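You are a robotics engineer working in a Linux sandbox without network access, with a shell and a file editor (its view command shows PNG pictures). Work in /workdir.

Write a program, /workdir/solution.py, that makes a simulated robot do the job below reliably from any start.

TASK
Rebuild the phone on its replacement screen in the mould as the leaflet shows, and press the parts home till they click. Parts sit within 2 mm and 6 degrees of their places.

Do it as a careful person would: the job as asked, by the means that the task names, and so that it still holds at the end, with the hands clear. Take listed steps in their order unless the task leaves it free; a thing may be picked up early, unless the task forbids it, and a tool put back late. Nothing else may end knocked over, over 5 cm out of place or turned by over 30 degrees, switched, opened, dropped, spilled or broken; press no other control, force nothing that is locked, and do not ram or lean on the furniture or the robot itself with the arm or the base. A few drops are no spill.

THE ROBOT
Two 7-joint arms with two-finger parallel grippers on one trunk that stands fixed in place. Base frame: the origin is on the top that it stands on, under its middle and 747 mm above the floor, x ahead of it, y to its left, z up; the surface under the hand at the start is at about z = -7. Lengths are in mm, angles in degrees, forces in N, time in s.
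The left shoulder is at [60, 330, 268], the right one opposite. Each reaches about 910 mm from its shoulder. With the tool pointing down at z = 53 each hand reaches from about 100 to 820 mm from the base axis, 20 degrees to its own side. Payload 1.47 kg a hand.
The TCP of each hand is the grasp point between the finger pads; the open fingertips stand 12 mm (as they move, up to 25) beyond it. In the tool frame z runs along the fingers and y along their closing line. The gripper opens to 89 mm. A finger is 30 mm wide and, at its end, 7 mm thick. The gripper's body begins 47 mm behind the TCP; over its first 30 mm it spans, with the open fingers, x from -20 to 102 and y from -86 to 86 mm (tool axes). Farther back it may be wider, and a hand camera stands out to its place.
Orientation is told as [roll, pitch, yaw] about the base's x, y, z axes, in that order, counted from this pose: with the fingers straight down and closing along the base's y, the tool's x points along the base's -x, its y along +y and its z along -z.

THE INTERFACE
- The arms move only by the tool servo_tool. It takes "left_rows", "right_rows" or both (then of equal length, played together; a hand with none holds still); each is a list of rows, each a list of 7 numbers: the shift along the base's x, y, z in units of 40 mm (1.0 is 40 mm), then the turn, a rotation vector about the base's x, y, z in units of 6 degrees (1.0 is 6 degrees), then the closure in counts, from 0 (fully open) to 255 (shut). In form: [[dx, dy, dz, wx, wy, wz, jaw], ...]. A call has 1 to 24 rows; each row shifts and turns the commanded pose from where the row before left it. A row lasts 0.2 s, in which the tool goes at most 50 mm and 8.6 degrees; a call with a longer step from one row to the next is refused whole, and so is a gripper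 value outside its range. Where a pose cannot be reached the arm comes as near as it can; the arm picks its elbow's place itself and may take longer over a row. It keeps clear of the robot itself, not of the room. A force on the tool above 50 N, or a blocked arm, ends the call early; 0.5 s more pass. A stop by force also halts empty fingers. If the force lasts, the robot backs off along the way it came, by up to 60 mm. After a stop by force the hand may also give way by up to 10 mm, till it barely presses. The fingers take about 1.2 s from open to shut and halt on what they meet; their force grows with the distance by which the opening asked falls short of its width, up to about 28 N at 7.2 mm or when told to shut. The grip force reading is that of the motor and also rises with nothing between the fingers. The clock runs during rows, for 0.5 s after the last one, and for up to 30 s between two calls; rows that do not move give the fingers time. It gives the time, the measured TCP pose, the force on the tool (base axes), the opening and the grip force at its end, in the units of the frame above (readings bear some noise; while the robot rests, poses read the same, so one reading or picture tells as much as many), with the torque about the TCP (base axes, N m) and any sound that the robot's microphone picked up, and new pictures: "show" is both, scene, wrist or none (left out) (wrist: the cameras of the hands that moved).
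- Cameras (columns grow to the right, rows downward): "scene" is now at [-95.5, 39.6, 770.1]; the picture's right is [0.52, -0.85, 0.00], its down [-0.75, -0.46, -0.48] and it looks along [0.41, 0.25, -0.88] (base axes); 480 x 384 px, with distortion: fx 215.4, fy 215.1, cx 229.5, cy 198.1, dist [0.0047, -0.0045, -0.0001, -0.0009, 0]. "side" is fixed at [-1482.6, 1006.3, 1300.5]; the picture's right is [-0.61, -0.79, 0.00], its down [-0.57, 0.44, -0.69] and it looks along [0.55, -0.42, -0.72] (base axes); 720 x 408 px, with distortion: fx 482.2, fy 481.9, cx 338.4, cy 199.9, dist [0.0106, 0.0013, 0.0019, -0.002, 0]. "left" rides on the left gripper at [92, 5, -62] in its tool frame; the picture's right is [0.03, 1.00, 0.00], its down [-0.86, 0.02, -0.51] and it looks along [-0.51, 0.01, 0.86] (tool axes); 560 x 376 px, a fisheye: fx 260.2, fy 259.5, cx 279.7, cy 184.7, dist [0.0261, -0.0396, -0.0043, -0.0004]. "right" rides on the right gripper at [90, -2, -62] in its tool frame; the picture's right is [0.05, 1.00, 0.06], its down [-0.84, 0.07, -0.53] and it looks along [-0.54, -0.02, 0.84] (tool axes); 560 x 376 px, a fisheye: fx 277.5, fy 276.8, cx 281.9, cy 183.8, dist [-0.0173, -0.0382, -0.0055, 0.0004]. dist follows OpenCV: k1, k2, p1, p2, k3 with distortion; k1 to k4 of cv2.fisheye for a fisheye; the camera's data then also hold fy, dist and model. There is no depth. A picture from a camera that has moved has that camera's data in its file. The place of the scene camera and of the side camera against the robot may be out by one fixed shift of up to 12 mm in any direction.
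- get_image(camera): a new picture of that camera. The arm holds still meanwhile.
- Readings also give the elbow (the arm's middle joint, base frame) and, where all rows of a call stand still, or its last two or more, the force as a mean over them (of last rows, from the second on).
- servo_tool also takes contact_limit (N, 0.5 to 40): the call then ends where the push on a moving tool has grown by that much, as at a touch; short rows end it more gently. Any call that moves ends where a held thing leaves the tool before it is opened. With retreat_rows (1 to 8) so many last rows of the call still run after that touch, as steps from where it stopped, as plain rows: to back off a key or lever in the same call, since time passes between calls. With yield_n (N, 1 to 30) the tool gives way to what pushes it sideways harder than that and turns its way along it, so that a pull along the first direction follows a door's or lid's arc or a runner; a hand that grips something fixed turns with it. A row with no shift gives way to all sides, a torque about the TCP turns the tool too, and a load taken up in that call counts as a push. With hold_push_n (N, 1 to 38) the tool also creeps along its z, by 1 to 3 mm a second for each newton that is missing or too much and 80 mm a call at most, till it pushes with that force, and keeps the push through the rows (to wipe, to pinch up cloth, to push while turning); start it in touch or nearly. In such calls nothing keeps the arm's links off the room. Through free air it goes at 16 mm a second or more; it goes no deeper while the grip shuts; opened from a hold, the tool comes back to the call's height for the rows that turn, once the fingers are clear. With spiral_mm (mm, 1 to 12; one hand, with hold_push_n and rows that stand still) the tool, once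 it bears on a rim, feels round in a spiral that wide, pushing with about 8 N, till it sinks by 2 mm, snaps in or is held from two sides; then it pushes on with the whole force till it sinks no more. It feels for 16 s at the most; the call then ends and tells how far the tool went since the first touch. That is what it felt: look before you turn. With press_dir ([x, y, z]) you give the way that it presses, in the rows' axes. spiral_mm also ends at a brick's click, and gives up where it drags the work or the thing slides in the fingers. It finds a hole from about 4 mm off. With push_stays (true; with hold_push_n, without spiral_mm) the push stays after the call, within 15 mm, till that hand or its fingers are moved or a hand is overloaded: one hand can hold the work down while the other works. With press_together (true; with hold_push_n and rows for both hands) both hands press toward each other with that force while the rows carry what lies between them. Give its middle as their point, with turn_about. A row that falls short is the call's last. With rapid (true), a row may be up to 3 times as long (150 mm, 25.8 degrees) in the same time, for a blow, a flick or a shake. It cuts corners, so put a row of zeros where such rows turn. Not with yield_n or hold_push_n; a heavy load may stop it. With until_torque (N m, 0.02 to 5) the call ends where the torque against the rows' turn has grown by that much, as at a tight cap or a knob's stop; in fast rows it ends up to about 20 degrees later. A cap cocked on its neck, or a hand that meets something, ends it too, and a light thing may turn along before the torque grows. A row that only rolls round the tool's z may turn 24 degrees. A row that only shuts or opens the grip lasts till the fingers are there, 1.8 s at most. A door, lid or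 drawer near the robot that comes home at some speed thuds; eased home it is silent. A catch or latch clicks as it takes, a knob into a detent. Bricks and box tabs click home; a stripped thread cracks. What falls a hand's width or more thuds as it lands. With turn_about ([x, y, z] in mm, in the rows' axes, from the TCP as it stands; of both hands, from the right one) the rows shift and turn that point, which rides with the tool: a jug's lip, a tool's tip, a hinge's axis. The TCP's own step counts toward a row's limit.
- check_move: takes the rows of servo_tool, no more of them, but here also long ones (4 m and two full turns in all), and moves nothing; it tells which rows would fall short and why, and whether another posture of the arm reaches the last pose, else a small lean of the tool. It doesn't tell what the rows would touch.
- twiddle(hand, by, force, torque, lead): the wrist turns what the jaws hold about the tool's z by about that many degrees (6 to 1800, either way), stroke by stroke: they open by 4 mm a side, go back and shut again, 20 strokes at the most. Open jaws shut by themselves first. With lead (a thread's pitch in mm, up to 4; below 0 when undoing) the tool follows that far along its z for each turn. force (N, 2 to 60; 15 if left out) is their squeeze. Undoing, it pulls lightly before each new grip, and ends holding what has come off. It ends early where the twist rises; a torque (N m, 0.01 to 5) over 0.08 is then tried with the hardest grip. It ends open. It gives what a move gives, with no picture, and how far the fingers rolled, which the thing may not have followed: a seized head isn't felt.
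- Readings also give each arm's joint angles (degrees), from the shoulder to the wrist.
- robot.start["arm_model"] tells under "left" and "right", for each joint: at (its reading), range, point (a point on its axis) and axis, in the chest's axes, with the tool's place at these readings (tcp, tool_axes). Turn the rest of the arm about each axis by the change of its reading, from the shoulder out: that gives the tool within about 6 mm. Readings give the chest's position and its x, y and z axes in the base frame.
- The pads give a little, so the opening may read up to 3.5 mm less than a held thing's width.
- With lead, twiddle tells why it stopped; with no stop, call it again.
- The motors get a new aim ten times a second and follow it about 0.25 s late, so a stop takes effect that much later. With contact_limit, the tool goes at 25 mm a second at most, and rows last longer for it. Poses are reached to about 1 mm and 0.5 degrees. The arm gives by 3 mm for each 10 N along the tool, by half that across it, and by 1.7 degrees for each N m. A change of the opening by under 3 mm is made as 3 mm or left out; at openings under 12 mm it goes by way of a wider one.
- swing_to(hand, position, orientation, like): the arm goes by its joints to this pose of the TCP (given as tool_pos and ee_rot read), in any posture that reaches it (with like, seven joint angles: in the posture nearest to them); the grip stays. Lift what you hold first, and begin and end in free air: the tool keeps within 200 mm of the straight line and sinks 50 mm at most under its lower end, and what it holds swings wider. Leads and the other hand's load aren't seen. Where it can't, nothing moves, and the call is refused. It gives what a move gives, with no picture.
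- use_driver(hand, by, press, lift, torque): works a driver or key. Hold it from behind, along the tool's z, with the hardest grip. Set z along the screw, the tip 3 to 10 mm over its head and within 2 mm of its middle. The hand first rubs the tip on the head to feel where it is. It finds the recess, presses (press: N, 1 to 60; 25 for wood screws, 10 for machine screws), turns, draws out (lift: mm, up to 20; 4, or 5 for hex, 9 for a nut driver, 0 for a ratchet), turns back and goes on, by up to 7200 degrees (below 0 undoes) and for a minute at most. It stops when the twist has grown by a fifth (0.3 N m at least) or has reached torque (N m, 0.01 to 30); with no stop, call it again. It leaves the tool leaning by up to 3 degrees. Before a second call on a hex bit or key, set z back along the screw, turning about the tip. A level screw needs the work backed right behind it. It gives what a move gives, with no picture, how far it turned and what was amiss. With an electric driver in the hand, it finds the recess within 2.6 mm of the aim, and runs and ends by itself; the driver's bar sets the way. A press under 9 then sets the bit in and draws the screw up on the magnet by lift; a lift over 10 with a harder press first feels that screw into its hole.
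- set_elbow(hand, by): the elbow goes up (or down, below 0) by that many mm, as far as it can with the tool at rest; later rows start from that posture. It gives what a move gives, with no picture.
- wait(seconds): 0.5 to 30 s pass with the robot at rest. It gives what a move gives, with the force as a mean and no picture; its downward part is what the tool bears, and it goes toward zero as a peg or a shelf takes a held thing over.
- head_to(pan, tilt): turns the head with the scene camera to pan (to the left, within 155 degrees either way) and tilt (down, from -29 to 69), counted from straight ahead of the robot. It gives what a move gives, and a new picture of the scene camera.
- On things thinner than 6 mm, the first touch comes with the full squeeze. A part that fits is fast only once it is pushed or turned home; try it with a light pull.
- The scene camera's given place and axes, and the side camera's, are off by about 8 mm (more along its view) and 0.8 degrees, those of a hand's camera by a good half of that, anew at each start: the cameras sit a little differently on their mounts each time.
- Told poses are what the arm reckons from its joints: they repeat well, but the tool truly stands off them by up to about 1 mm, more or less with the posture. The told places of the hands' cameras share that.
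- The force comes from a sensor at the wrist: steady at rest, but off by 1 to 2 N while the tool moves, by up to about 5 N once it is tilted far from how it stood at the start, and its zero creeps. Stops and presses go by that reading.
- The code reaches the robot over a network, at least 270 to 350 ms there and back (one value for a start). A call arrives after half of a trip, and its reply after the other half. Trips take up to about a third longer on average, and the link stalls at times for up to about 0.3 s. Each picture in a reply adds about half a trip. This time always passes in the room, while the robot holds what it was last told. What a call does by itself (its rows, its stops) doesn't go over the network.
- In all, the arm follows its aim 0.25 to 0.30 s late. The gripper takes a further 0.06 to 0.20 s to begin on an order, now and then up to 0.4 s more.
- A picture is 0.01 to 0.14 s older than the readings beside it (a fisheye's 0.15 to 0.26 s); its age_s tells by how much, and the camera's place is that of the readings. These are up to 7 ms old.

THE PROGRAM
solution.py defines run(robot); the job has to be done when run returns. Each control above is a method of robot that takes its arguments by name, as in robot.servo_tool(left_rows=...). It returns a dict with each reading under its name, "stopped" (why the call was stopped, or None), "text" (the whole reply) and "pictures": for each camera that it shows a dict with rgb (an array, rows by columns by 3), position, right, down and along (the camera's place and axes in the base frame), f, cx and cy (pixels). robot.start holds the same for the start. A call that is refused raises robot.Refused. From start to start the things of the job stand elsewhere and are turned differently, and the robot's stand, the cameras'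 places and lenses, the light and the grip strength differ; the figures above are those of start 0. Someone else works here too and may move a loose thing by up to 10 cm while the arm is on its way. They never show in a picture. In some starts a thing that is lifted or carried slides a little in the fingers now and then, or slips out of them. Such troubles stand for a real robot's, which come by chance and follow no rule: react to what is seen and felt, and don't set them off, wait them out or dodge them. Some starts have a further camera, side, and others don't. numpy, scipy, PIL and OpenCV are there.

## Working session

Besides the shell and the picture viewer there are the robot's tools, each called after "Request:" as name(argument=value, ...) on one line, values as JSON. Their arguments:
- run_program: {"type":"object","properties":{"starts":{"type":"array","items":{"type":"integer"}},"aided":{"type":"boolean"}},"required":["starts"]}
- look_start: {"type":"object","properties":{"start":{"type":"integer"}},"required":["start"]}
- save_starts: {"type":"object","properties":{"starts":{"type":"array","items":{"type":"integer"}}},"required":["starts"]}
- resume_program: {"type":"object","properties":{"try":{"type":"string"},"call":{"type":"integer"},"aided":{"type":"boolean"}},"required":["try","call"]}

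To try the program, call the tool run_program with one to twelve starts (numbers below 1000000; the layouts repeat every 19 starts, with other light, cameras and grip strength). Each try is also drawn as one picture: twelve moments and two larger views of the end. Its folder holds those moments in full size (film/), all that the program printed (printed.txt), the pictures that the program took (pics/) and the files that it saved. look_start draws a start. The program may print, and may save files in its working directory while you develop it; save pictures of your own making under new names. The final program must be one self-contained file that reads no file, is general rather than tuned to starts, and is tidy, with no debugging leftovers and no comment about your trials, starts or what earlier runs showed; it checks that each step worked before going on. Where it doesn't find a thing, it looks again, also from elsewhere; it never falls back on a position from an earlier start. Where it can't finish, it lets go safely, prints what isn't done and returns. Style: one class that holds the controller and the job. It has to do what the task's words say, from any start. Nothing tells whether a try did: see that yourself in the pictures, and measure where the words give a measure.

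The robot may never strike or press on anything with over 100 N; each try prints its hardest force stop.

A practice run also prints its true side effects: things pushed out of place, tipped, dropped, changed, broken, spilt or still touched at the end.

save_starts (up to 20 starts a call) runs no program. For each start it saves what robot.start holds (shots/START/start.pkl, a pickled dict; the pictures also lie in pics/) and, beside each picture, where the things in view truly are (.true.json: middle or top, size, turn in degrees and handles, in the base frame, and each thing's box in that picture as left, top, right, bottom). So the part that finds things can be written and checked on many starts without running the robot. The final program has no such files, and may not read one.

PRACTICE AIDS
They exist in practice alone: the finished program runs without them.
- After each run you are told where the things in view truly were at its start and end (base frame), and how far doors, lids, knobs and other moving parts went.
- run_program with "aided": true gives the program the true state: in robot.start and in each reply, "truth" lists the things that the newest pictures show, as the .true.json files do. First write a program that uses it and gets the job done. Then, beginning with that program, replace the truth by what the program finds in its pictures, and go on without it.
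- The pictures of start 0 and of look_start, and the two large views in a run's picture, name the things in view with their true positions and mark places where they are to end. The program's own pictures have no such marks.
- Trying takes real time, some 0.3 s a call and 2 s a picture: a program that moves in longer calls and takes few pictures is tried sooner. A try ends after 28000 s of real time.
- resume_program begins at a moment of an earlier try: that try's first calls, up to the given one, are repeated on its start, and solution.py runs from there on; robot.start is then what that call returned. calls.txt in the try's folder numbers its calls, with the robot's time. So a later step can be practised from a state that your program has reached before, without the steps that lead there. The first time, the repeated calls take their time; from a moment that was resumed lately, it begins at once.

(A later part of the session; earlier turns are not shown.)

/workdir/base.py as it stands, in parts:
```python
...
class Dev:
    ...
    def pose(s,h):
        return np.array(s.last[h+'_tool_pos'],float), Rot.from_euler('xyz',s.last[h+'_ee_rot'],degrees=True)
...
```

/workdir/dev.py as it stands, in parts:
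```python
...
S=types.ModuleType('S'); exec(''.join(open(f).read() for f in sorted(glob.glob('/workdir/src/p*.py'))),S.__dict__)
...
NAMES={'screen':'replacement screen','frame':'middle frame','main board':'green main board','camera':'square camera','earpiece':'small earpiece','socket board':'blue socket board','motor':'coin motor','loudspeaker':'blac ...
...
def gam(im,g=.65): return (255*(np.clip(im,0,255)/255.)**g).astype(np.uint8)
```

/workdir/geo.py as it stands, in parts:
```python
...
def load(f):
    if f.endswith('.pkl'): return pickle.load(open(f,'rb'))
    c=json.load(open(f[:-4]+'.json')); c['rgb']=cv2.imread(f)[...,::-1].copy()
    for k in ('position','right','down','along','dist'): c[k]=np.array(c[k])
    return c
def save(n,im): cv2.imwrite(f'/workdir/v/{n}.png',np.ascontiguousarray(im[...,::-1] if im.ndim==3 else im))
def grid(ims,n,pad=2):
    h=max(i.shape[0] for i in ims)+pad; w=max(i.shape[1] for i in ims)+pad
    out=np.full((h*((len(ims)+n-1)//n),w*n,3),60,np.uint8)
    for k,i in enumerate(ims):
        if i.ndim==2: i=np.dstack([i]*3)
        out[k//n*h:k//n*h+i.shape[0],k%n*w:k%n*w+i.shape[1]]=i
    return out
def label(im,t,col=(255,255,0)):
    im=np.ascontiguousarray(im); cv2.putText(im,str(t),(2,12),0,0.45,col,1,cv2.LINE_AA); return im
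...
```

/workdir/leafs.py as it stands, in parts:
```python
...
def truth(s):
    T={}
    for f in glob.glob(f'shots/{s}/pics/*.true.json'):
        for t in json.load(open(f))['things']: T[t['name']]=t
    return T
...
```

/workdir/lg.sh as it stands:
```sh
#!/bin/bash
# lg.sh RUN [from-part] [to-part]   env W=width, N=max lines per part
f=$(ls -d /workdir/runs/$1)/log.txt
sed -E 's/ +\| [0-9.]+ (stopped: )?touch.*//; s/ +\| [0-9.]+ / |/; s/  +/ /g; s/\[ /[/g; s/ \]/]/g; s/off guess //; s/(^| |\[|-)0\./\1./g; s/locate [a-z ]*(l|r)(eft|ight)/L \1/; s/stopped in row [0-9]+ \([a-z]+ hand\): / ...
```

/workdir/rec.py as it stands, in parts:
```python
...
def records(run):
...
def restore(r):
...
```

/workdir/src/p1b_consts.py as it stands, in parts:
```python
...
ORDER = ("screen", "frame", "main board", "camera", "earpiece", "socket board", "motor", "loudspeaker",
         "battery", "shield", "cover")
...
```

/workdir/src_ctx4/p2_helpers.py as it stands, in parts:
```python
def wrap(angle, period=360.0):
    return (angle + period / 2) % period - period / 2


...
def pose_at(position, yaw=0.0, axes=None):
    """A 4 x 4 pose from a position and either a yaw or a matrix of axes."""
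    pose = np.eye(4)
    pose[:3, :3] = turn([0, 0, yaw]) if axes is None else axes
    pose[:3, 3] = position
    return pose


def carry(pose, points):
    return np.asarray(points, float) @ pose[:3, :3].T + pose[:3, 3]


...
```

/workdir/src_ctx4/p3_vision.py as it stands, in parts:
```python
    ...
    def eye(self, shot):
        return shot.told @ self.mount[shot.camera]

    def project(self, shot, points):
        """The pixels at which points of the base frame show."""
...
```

```bash
cd /workdir && F='sighting|^ ll.*grip False'; N=32 ./lg.sh 038_start21 loud batt | grep -vE "$F"; N=36 ./lg.sh 038_start32 shield earp| grep -vE "$F"; N=16 ./lg.sh 038_start32 cover | grep -vE "$F"
```

```text
== loudspeaker 3466.8
 L r [.93,.6] [.5 .5 .7 -. -. -7.3] z -6.07
 way right (0,180,0,0,0,0,2.5,0) 1.9 risk .0 r 376 321
FORCED DROP 7 33
TA: the loudspeaker did not get to the mould.
 L r [.94,.26,.94] [.7 -1. 2.2 .4 -37.5 .2] z -10.3
 way right (0,180,-10,0,0,0,2.5,0) 7.0 risk .0 r 356 314
 |right hand out of reach,approached as far as the arm can: row 2 (row 2: joint 3,5 at its end (1 is at the shoulder); short by 5.0 mm and 4.0 degrees
TA: the loudspeaker did not get to the mould.
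 |right hand out of reach,approached as far as the arm can: row 5 (row 5: joint 3,5 at its end (1 is at the shoulder); short by 38.0 mm and 6.0 degree
 |right hand out of reach,approached as far as the arm can: row 1 (row 1: joint 3,5 at its end (1 is at the shoulder); short by 3.0 mm and 1.0 degrees
 L r [.84,.63,.84] [-.3 -.2 .5 .7 7.3 .5] z 4.61
 way right (0,0,10,0,-6,0,3.0,6) 4.2 risk .6 r 298 316
 ll .84 1.0 [-.21 . -.24] grip True [.59 -1.33 2.64] 32.6 32.9 [-2. .7 5.8]
 held .75 .95 [.71 -.17 -.47 . . -.76] put 3 False [-.16 -.14 .26] fall .0
 L r [.83,.62] [-1.5 .1 -3.1 -. . .8] z 3.33
 offset [-2.29 .01 -2.05 -.02 -.02 .82]
 touch ('right',2) 0 .0 .45 slid [.4 2.9 -.8] [-.1 1.1 -.5 -.5] [-1.7 3.5 5.8]
 L r [.87,.07] [-.1 -.4 -3.6 -. -. .] z 2.92
 offset [-.15 -.42 -2.46 -.02 -.02 .09]
 touch ('right',2) 0 .0 -1.38 pressed [-2. -4. 38.] [.11 .28 -2.18] False
 L r [.86,.17] [.5 -.9 .3 -. . -.4] z 3.21
 offset [.68 -1.26 -2.17 -.02 -.02 -.26]
 touch ('right',2) 0 .0 .75 slid [-1.8 -.8 .3] [-1.3 -1.1 -.3 -.] [-2.7 -.5 5.7]
 L r [.87,.3] [-.4 .2 -3.2 . -. -.1] z 3.12
 offset [-.38 -.01 -2.26 -.03 -.02 -.1]
 touch ('right',2) 0 .0 -1.24 pressed [-3. -3. 40.] [-.15 .45 -2.44] False
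== shield 2263.8
 L r [.4,.91] [-4. -.9 1.8 -6.7 -.1 -176.4] z -5.62
 way right (0,0,0,0,3,0,.7,3) 2.0 risk .0 r 349 554
FORCED DROP 13 36
TA: the shield did not get to the mould.
 L r [.88,.42] [-.3 -.5 .6 -.2 -1.9 -.1] z -15.78
 way right (1,0,0,0,0,0,3.1,1) 4.6 risk 2.1 r 397 542
 ll .9 1.0 [-.19 .45 -.12] TA: something is in the way of the shield.
 L r [.84,.41] [-.1 .1 .3 -. -. -.] z -15.46
 way right (1,0,-10,0,0,0,3.0,1) 4.5 risk 1.5 r 403 541
 ll .9 1.0 [-.28 .1 -.06] grip True [-.28 -.52 1.71] 18.6 18.4 [.4 -1.5 5.9]
 |the held thing left the tool
TA: the shield did not get to the mould.
 L r [.73,.24,.73,.05,.73,.18] [-.6 -.1 .9 -. . .] z 5.89
 way right (1,0,0,0,0,0,3.1,1) 7.0 risk 5.3 r 538 543
 touch ('right',0) 0 .0 .48 slid [4.5 8.5 .] [4.1 9.3 .1 .] [-1.9 -2.3 4.]
 L r [.73,.24,.37,.24,.24,.42] [1.9 -2.2 .3 -. -. -1.2] z 6.08
 L l [.69,.74,.34,.7,.65,.71] [1. 1.9 -2.8 -. -. -179.2] z -18.03
 way left (1,180,-10,0,0,0,6.6,5) 11.5 risk 6.7 r 308 191
 touch ('left',0) 0 5.1 .36 slid [5.7 24. -.] [5.3 25.8 -5.6 -.1] [-1.8 1.3 3.3]
 L l [-.16,-.22,.41,.3,.63,.6] [23.2 -21.9 -3.3 -18.6 .2 -178.9] z -21.28
 L l [.51,.6,.48,.58,.68,.38,.7] [-.2 -16.8 3.4 -. -. -.3] z -17.84
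 way left (1,180,0,0,0,0,4.2,8) 9.1 risk 6.1 r 311 182
 touch ('left',2) 0 4.5 .27 slid [5.8 24. -.] [5.4 24.3 -5.5 -.] [-2.9 1.2 6.2]
== cover 3894.5
 L l [.25,.2,.78,.76,.25] [9.5 9.6 -5.1 1.2 19.1 177.7] z -12.72
 way left (2,0,0,0,6,-3,3.5,10) 7.1 risk .8 r 301 173
 ll .89 1.0 [.21 .14 -.07] grip True [-.05 2.99 .96] 58.1 57.9 [2.5 -8.7 15.7]
FORCED DROP 21 38
TA: the cover did not get to the mould.
 L r [.52,.43,.58,.54] [-5.2 -4.2 -6.6 -. -. -.2] z -20.88
 way right (0,0,0,0,6,0,1.3,7) 17.8 risk 8.2 r 721 574
 touch ('right',0) 0 inf 8.41 TA: something is in the way of the cover.
 L l [.6,.55,.15] [.8 .2 -1.2 . -. .1] z -21.67
 way left (1,0,0,0,-6,0,13.1,16) 11.5 risk .0 r 233 158
 ll .64 1.0 [.07 .35 -.11] TA: something is in the way of the cover.
 L l [.6,.54,.12] [-. .3 -.1 . . .] z -21.79
 way left (0,0,-10,0,-9,0,12.8,17) 17.6 risk 5.0 r 226 162
```

```bash
cd /workdir && cat > u27.py <<'EOF'
from rec import *
ims=[]
for run in ('038_start21','038_start28','038_start32','038_start37'):
    R=records(run); best={}
    for i,r in enumerate(R):
        for t in r['truth']:
            if t['name'] in NAMES.values() and t['tilt']>60:
                key=(t['name'],t['tilt']//20,t['centre'][0]//15,t['centre'][1]//15)
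                for k,s in enumerate(r['shots'][:1 if r['tag']=='again' else 2]):
                    v=np.array(t['centre'])-s['lens']['position']; d=np.linalg.norm(v)
                    if v@s['lens']['along']/d>0.9 and r['tag'] in('locate','again') and d<best.get(key,(190,))[0]: best[key]=(d,i,k,t)
    for key,(d,i,k,t) in best.items():
        B,shots=restore(R[i]); s=shots[k]; q=B.project(s,np.array(t['centre'])).round().astype(int); h=24
        print(run,i,k,round(d),t)
        ims.append(label(cv2.resize(np.pad(gam(s.rgb),((h,h),(h,h),(0,0)))[q[1]:q[1]+2*h,q[0]:q[0]+2*h],None,fx=3.5,fy=3.5,interpolation=cv2.INTER_CUBIC),'%s %d'%(t['name'].split()[-1],t['tilt'])))
save('a',grid(ims,6)); print(pickle.load(open('shots/2/start.pkl','rb'))['arm_model']['right']['range'])
EOF
python3 u27.py | sed "s/'//g; s/\.0//g"
```

```text
038_start21 37 1 137 {name: small earpiece, centre: [330, 23, -3], size: [7, 14, 3], yaw: 55, tilt: 180, foot_top_z: [-4, -1]}
038_start21 63 0 110 {name: small earpiece, centre: [277, -196, 22], size: [7, 14, 3], yaw: -89, tilt: 180, foot_top_z: [21, 24]}
038_start21 298 0 123 {name: small earpiece, centre: [277, -195, 22], size: [7, 14, 3], yaw: -89, tilt: 180, foot_top_z: [21, 24]}
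038_start28 34 1 116 {name: square camera, centre: [308, -208, 17], size: [10, 10, 5], yaw: 52, tilt: 180, foot_top_z: [14, 19]}
038_start28 352 0 115 {name: small earpiece, centre: [223, -333, 8], size: [7, 13, 3], yaw: -151, tilt: 125, foot_top_z: [1, 14]}
038_start28 434 0 124 {name: coin motor, centre: [227, -289, 3], size: [10, 10, 3], yaw: -37, tilt: 180, foot_top_z: [1, 5]}
038_start28 468 0 117 {name: square camera, centre: [310, -216, 17], size: [10, 10, 5], yaw: 51, tilt: 180, foot_top_z: [14, 19]}
038_start28 529 0 129 {name: coin motor, centre: [240, -283, 3], size: [10, 10, 3], yaw: -40, tilt: 180, foot_top_z: [1, 5]}
038_start32 57 0 127 {name: square camera, centre: [264, -16, 0], size: [11, 11, 5], yaw: -119, tilt: 180, foot_top_z: [-3, 2]}
038_start32 115 0 134 {name: small earpiece, centre: [200, 174, 20], size: [7, 14, 3], yaw: 105, tilt: 164, foot_top_z: [17, 23]}
038_start32 199 0 147 {name: small earpiece, centre: [200, 175, 20], size: [7, 14, 3], yaw: 108, tilt: 159, foot_top_z: [16, 23]}
038_start37 103 0 121 {name: black loudspeaker, centre: [303, 168, 14], size: [18, 33, 3], yaw: -94, tilt: 90, foot_top_z: [5, 23]}
038_start37 148 0 109 {name: black loudspeaker, centre: [289, 48, 48], size: [18, 33, 3], yaw: -86, tilt: 82, foot_top_z: [39, 58]}
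038_start37 164 0 99 {name: black loudspeaker, centre: [290, 52, 48], size: [18, 33, 3], yaw: -87, tilt: 78, foot_top_z: [39, 57]}
038_start37 207 1 92 {name: black loudspeaker, centre: [286, 34, 43], size: [18, 33, 3], yaw: 66, tilt: 172, foot_top_z: [39, 47]}
038_start37 317 1 101 {name: black loudspeaker, centre: [297, 22, 45], size: [18, 33, 3], yaw: 45, tilt: 171, foot_top_z: [41, 49]}
038_start37 444 0 115 {name: black loudspeaker, centre: [301, 45, 41], size: [18, 33, 3], yaw: 54, tilt: 172, foot_top_z: [38, 44]}
038_start37 508 0 166 {name: black loudspeaker, centre: [312, 76, 36], size: [18, 33, 3], yaw: 77, tilt: 173, foot_top_z: [34, 39]}
[[-175, 175], [-116, 118], [-175, 175], [-3, 181], [-175, 175], [-95, 178], [-175, 175]]
```

View /workdir/v/a.png

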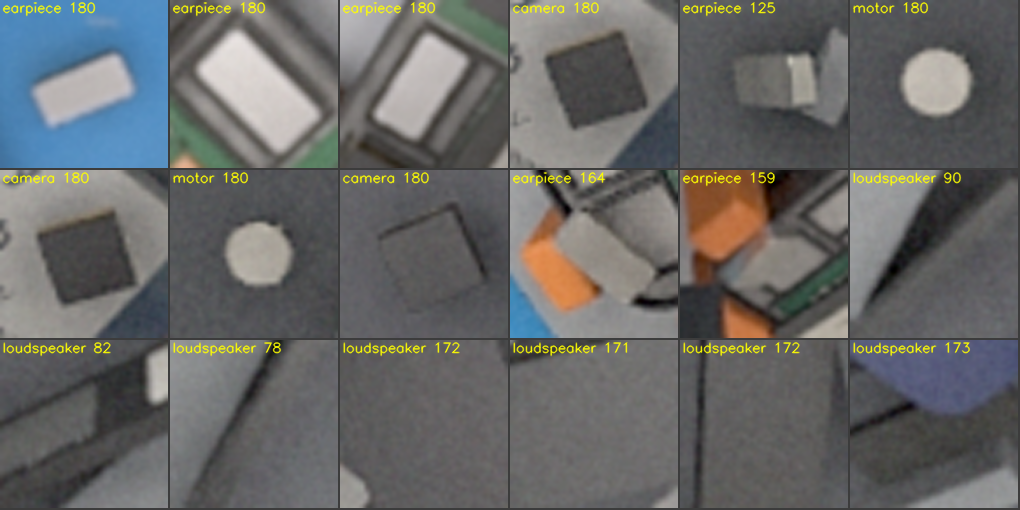

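```bash
cd /workdir && cat > tr.py <<'EOF'
# tr.py RUN name [max]: true pose of a thing (mould axes) whenever it changes
from rec import *
R=pickle.load(open(glob.glob('runs/'+sys.argv[1]+'*')[0]+'/records.pkl','rb')); last=None; n=0
for i,r in enumerate(R):
    for t in r['truth'] or []:
        if t['name']==NAMES.get(sys.argv[2],sys.argv[2]):
            v=np.r_[t['centre'],t['tilt']/3,t['yaw']/4]
            if last is None or np.abs(v-last).max()>1.5:
                print(i,r['clock'],r['tag'],r['name'],'|',t['centre'],S.carry(np.linalg.inv(r['mould']),t['centre']).round(),t['yaw'],t['tilt']); last=v; n+=1
                if len(sys.argv)>3 and n>=int(sys.argv[3]): sys.exit()
EOF
python3 tr.py 038_start32 earpiece; F='sighting|^ ll.*grip False'; ./lg.sh 038_start32 earp batt | grep -vE "$F" | grep -vE "^ L"; python3 tr.py 038_start37 "component rest" 4;  python3 tr.py 038_start37 "main board" 6; N=14 ./lg.sh 038_start37 main came | grep -vE "$F"
```

```text
1 123.1 cal mould | [219.0, -52.0, 8.0] [282.  46.  -5.] -85.0 0
78 1506.7 held earpiece | [185.0, 179.0, 27.0] [53.  1. 14.] 87.0 3
79 1530.5 locate earpiece | [184.0, 179.0, 18.0] [53.  0.  6.] 88.0 0
105 2043.4 locate loudspeaker | [200.0, 174.0, 20.0] [58. 16.  7.] 103.0 168
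199 3696.1 locate earpiece | [200.0, 175.0, 20.0] [56. 16.  7.] 108.0 159
== earpiece 1459.2
 way left (0,180,0,0,-3,0,3.6,5) 3.4 risk .0 r 415 192
 held .51 .59 [.17 -.36 -.08 . . -.01] put 1 False [.02 . -.33] fall 3.4
 offset [.27 .63 .36 . . -.24]
 touch ('left',2) 9 1.0 .13 pressed [-3. -. 11.] [.26 -.7 -.57] False
 offset [-.2 .37 .43 . . -.63]
== socket board 1557.2
 way left (0,180,0,0,0,0,13.6,16) 8.7 risk .0 r 301 150
 held .87 .89 [.4 .12 -.09 . -. .35] put 0 False [.07 -.02 -.27] fall 13.8
 offset [.44 1.05 2.35 . . -13.28]
 touch ('left',2) 21 2.5 .16 slid [1.8 1. 12.4] [.7 .3 -.5 12.3] [1. -.6 5.]
 offset [.15 .8 2.18 . . -12.26]
 touch ('left',2) 21 2.5 .25 slid [2.3 1.3 11.5] [1.8 1.1 -1.8 11.3] [1.3 .1 3.4]
 offset [.03 .73 .96 . . -7.24]
 touch ('left',2) 21 2.6 .49 slid [3. .8 6.8] [1.7 .9 -1.2 6.7] [2.2 -1.3 4.1]
 offset [.23 .52 1.07 . . 1.6]
 touch ('left',2) 21 2.6 .98 |heard: snap
pressed [-. 3. 14.] [.36 .19 -.82] True
 offset [.38 .56 -.17 . . 1.01]
== motor 1710.9
 way left (0,180,0,210,-3,0,6.4,24) 7.6 risk .0 r 459 121
FORCED DROP 12 30
TA: the motor did not get to the mould.
 way left (1,180,-10,270,0,0,9.0,21) 8.2 risk .5 r 329 131
 ll .9 1.0 [-.06 .04 .] grip True [.07 -.65 .82] 9.9 9.6 [-.3 1.8 5.2]
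 held .72 .81 [.22 .04 -.01 -.07 -3.63 .01] put 2 False [.13 .05 .18] fall 9.6
 offset [.56 1.88 1.62 . . .04]
 touch ('left',2) 27 3.2 -1.63 slid [3.6 -1.1 -.] [2.7 -.6 -2. -.] [2.8 .2 3.9]
 offset [.44 .07 .12 . . -.04]
 touch ('left',2) 27 3.3 .1 pressed [-. . 9.] [.41 .14 -.7] False
 offset [.08 .4 .23 . . .45]
== loudspeaker 1888.0
 way left (1,180,0,0,0,0,5.9,16) 6.5 risk 1.0 r 353 150
FORCED DROP 16 25
TA: the loudspeaker did not get to the mould.
 way left (1,180,-10,0,-12,0,4.5,16) 13.4 risk 5.5 r 174 152
 touch ('left',2) 15 1.8 .27 slid [-24. 2.8 .] [-22.6 2.7 3. .] [-.8 -.2 3.2]
 way right (1,180,10,0,-6,0,3.4,11) 8.9 risk 2.3 r 574 624
 ll .71 1.0 [.26 -.37 .] grip True [.01 .58 1.82] 17.6 17.6 [-.7 -1.9 5.3]
 held .68 .9 [.13 -1.19 -.55 . . .02] put 2 True [-1.38 -.07 -.45] fall 1.5
 offset [-.83 .44 -.46 3.76 15.48 .57]
 touch ('right',2) 14 1.6 1.98 |heard: snap
pressed [-1. -2. 25.] [.13 -.13 -.62] True
swing refused it found no way there; nothing moved
 offset [.12 -.02 -.3 -. -.01 -.34]
0 55.6 cal mould | [228.0, 285.0, 7.0] [-275.  -35.  -14.] 99.0 0
40 837.2 locate main board | [237.0, 280.0, 7.0] [-269.  -25.  -14.] 99.0 0
58 1147.1 locate main board | [236.0, 260.0, 7.0] [-249.  -29.  -13.] 102.0 0
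61 1207.0 locate main board | [239.0, 266.0, 7.0] [-255.  -25.  -13.] 101.0 0
0 55.6 cal mould | [179.0, 289.0, 16.0] [-282.  -83.   -5.] 100.0 0
26 584.1 again main board | [186.0, 297.0, 11.0] [-289.  -76.   -9.] 77.0 25
31 662.5 locate main board | [189.0, 300.0, 11.0] [-293.  -71.  -10.] 64.0 18
33 693.0 locate main board | [193.0, 304.0, 11.0] [-296.  -67.  -10.] 55.0 15
40 837.2 locate main board | [205.0, 297.0, 12.0] [-289.  -55.   -9.] 58.0 16
42 869.7 locate main board | [207.0, 300.0, 10.0] [-291.  -53.  -11.] 57.0 20
== main board 529.9
 L r [.89,.43] [-1.2 -1.8 -.3 -. -. 1.7] z -6.97
 way right (0,180,0,0,21,0,6.5,21) 14.2 risk .0 r 621 385
FORCED DROP 7 38
TA: the main board did not get to the mould.
 L l [.88,.12,.88] [2.5 -2.4 3.8 -9.2 24.2 -.3] z -11.47
 way left (1,0,-10,0,-21,0,6.6,21) 11.4 risk .0 r 146 407
 ll .87 .95 [.08 .61 -.04] grip True [-.75 .06 3.22] 18.8 .0 [1.4 1.8 4.4]
TA: the fingers missed the main board.
 |the held thing left the tool
 L l [.9,.05,.9] [4.3 -1.4 -.3 -8.7 17.3 -13.] z -11.78
```

```bash
cd /workdir && cat leafs.py | head -20; cat > u28.py <<'EOF'
from leafs import *
A={}; Z={}
for s in sorted(int(os.path.basename(d)) for d in glob.glob('shots/*')):
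    T=truth(s)
    for rest,names in (('component rest',S.ORDER[2:-1]),('shell rest',('screen','frame','cover'))):
        if rest not in T or 'middle frame' not in T: continue
        sc=T['middle frame']['size'][0]/120; Z.setdefault(rest,set()).add((round(sc,2),*T[rest]['size']))
        P=np.linalg.inv(S.pose_at(T[rest]['centre'],T[rest]['yaw']))
        for n in names:
            if NAMES[n] in T and s<19: A.setdefault(n,[]).append([*S.carry(P,T[NAMES[n]]['centre'])[:2],S.wrap(T[NAMES[n]]['yaw']-T[rest]['yaw']+45,180)-45,sc])
for k in Z: print(k,sorted(Z[k]))
for n,a in A.items():
    a=np.array(a); c=[np.polyfit(a[:,3]-1,a[:,k],1) for k in (0,1)]
    print(n,len(a),a.mean(0).round(1)[:3],a.std(0).round(1)[:3],np.round(c,0).ravel())
EOF
python3 u28.py
```

```text
from dev import *
def truth(s):
    T={}
    for f in glob.glob(f'shots/{s}/pics/*.true.json'):
        for t in json.load(open(f))['things']: T[t['name']]=t
    return T
if __name__=='__main__':
  ims=[]
  for s in sorted(map(int,os.listdir('shots')),key=lambda s:(s%19,s)):
    T=truth(s); t=T['leaflet']; d=pickle.load(open(f'shots/{s}/start.pkl','rb'))
    if s%19 in(9,4): print(s,[(T[n]['centre'],T[n]['yaw'],T[n]['size'][0]) for n in ('middle frame','flat battery','leaflet')])
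    assert all(x['tilt']==0 for x in T.values())
    a=np.radians(t['yaw']); ex=np.array([np.cos(a),np.sin(a),0]); n=np.array([-ex[1],ex[0],0]); W,D,H=t['size']
    up=n*D/2+[0,0,H]; L=np.linalg.norm(up)
    im=plane(d['pictures']['scene'],np.array(t['centre'])-n*D/4,ex,up/L,W*1.08,L*1.1,W/290).astype(float)
    ims.append(label(np.clip(im/np.percentile(im,90,axis=(0,1))*230,0,255).astype(np.uint8),s,(255,0,0)))
  save('a',grid(ims[:30],6))
component rest [(0.97, 243.0, 183.0, 15.0), (0.98, 244.0, 171.0, 14.0), (0.98, 253.0, 173.0, 15.0), (0.98, 262.0, 176.0, 16.0), (0.98, 278.0, 178.0, 14.0), (0.98, 279.0, 174.0, 15.0), (0.99, 248.0, 161.0, 16.0), (0.99, 278.0, 181.0, 14.0), (0.99, 280.0, 162.0, 15.0), (1.0, 275.0, 172.0, 15.0), (1.01, 275.0, 166.0, 14.0), (1.02, 241.0, 163.0, 15.0), (1.02, 245.0, 159.0, 16.0), (1.02, 248.0, 170.0, 15.0), (1.02, 257.0, 176.0, 15.0), (1.02, 272.0, 162.0, 16.0), (1.02, 273.0, 179.0, 15.0)]
shell rest [(0.97, 260.0, 139.0, 16.0), (0.98, 260.0, 148.0, 16.0), (0.98, 263.0, 144.0, 16.0), (0.98, 265.0, 137.0, 16.0), (0.98, 275.0, 139.0, 14.0), (0.98, 293.0, 148.0, 16.0), (0.99, 261.0, 143.0, 14.0), (0.99, 267.0, 144.0, 16.0), (0.99, 267.0, 146.0, 16.0), (1.0, 273.0, 140.0, 16.0), (1.0, 283.0, 149.0, 15.0), (1.01, 269.0, 135.0, 14.0), (1.01, 300.0, 152.0, 15.0), (1.02, 263.0, 149.0, 15.0), (1.02, 267.0, 130.0, 14.0), (1.02, 276.0, 134.0, 14.0), (1.02, 285.0, 141.0, 15.0), (1.02, 287.0, 149.0, 14.0), (1.02, 298.0, 131.0, 14.0)]
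main board 16 [ 7.3 44.3  2.8] [ 3.7  2.9 13.2] [ 65.   7. -48.  44.]
camera 16 [102.8   6.5   5.6] [10.6 44.  10.6] [ -282.   103. -1406.     7.]
earpiece 14 [ 34.8 -43.9  -2.6] [1.9 2.  9.8] [-12.  35.  63. -44.]
socket board 16 [-71.8 -44.3   0.5] [31.5  1.9 14.2] [-327.  -72.    2.  -44.]
motor 14 [101.4  -6.   -2.2] [ 6.2 44.1 14.9] [ 122.  101. 1297.   -5.]
loudspeaker 16 [-55.  -44.5  -2.6] [31.8  2.2 14.4] [366. -55.   9. -44.]
battery 16 [-85.6  45.1   2.8] [ 6.2  4.1 13.6] [  78.  -86. -127.   45.]
shield 16 [57.2 43.8 -3.5] [ 4.3  2.8 13.1] [-28.  57. -59.  44.]
screen 16 [ 51.8   0.5 -86.9] [46.   2.7 12.8] [1247.   51.   33.    0.]
frame 16 [ 39.2  -0.7 -92.8] [46.8  3.  13. ] [-1208.    40.    42.    -1.]
cover 16 [-93.3  -1.4 -87.9] [5.6 2.3 4.3] [-166.  -93.  -18.   -1.]
```

```bash
cd /workdir
cat kin.py | head -30; python3 - <<'EOF'
import pickle,numpy as np
m=pickle.load(open('/workdir/shots/2/start.pkl','rb'))['arm_model']['right']
from scipy.spatial.transform import Rotation as R
from scipy.optimize import least_squares
def fk(q):
    T=np.eye(4)
    for k in range(7):
        A=np.eye(4); A[:3,:3]=R.from_rotvec(np.array(m['axis'][k])*np.radians(q[k]-m['at'][k])).as_matrix(); p=np.array(m['point'][k]); A[:3,3]=p-A[:3,:3]@p; T=T@A
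    return T[:3,:3]@m['tcp']+T[:3,3]+[0,0,268],T[:3,:3]@np.array([0,0,-1.])
for r in (210,250,300,350,400,500,600,700):
    o=[]
    for lean in (-30,0,15,30,40):
        def f(x):
            p,z=fk([0,x[0],0,x[1],0,x[2],0]); return [p[0]-60-r,p[2]-35,100*(z[0]-np.sin(np.radians(lean)))]
        s=least_squares(f,[10,140,40]); o.append(s.x.round().astype(int).tolist())
    print(r,o)
EOF
python3 rv.py 038_start32 cover | head -8; O=1 python3 rv.py 038_start32 150 1 3 209 210:0 210:1
```

```text
from dev import *
from scipy.optimize import least_squares
class Arm:
    def __init__(s,start,h):
        st=pickle.load(open(f'/workdir/shots/{start}/start.pkl','rb')); s.m={k:np.array(v,float) for k,v in st['arm_model'][h].items()}; s.c=np.array(st['chest position'])
        s.R0=Rot.from_euler('xyz',st[h+'_ee_rot'],degrees=True).as_matrix()
    def fk(s,q):
        T=np.eye(4); pts=[]
        for k in range(7):
            p=s.m['point'][k]; pts.append(S.carry(T,p)+s.c)
            T=T@S.pose_at(p,axes=S.turn(S.unit(s.m['axis'][k])*(q[k]-s.m['at'][k])))@S.pose_at(-p)
        return S.pose_at(s.c)@T@S.pose_at(s.m['tcp'],axes=s.R0),np.array(pts)
    def ik(s,P,q0,q5):
        f=lambda q: np.r_[S.between(P,s.fk(q)[0]),q[4]-q5]
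        r=least_squares(f,q0); return r.x,r.cost
if __name__=='__main__':
    A=Arm(13,'left'); P,pts=A.fk([16.7,-43.3,23,181.1,23.9,42.3,103.1]); print(pp(P),pts-[60,330,0])
    for r in (200,175,145,115):
        q=np.array([0,-40,0,175,0,45,0.])
        for q5 in (10,25,40,55,70,85,100,120):
            q,c=A.ik(S.pose_at((60+r,330,35),180),q,q5); pts=A.fk(q)[1]-[60,330,0]; print(r,q.round(),round(c,3),'wrist r',np.hypot(*pts[5,:2]).round(),'elbow',pts[3].round())
210 [[-1, 155, 56], [-28, 181, 27], [-41, 194, 12], [-61, 208, 3], [-68, 216, -9]]
250 [[6, 147, 58], [-17, 173, 24], [-22, 185, 2], [-1, 192, -41], [-95, 218, 17]]
300 [[13, 137, 61], [-7, 164, 23], [-10, 175, 0], [2, 183, -35], [23, 183, -66]]
350 [[20, 125, 64], [1, 154, 25], [-1, 166, 1], [6, 174, -30], [20, 176, -55]]
400 [[27, 114, 69], [9, 144, 28], [6, 156, 3], [11, 165, -25], [20, 167, -47]]
500 [[44, 85, 81], [23, 122, 35], [19, 135, 11], [21, 145, -16], [26, 149, -35]]
600 [[78, 23, 107], [39, 95, 46], [32, 112, 20], [32, 124, -5], [34, 129, -23]]
700 [[78, 23, 88], [61, 55, 64], [49, 83, 34], [45, 98, 7], [46, 105, -10]]
207 locate cover l [ 217.3  600.4    0.2   12.3   -0.6 -166.4] 0.78 ([217.0, 601.0, 3.0], -5.0, -167.0, 11)
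208 pre cover l [ 217.1  600.2    0.2   12.3   -0.6 -166.5] 0.89 ([217.0, 601.0, 3.0], -5.0, -167.0, 11)
209 again cover l [232.1 369.4  -2.3   0.   -0.  101.5] 0 ([286.0, 434.0, 7.0], 5.0, -125.0, 0)
210 again cover l [ 267.1  354.9   -0.9    0.    -0.  -168.7] 0 ([286.0, 434.0, 7.0], 5.0, -125.0, 0)
211 locate cover r [ 271.4  360.    -7.6   -0.    -0.  -168.8] 0.58 ([286.0, 434.0, 7.0], 5.0, -125.0, 0)
212 locate cover l [ 270.6  359.7   -8.8    0.    -0.  -168.7] 0.6 ([286.0, 434.0, 7.0], 5.0, -125.0, 0)
213 pre cover l [ 270.6  359.3   -8.8   -0.    -0.  -168.8] 0.64 ([286.0, 434.0, 7.0], 5.0, -125.0, 0)
214 locate cover l [ 270.7  359.4   -8.9    0.     0.  -168.6] 0.6 ([286.0, 434.0, 7.0], 5.0, -124.0, 0)
```

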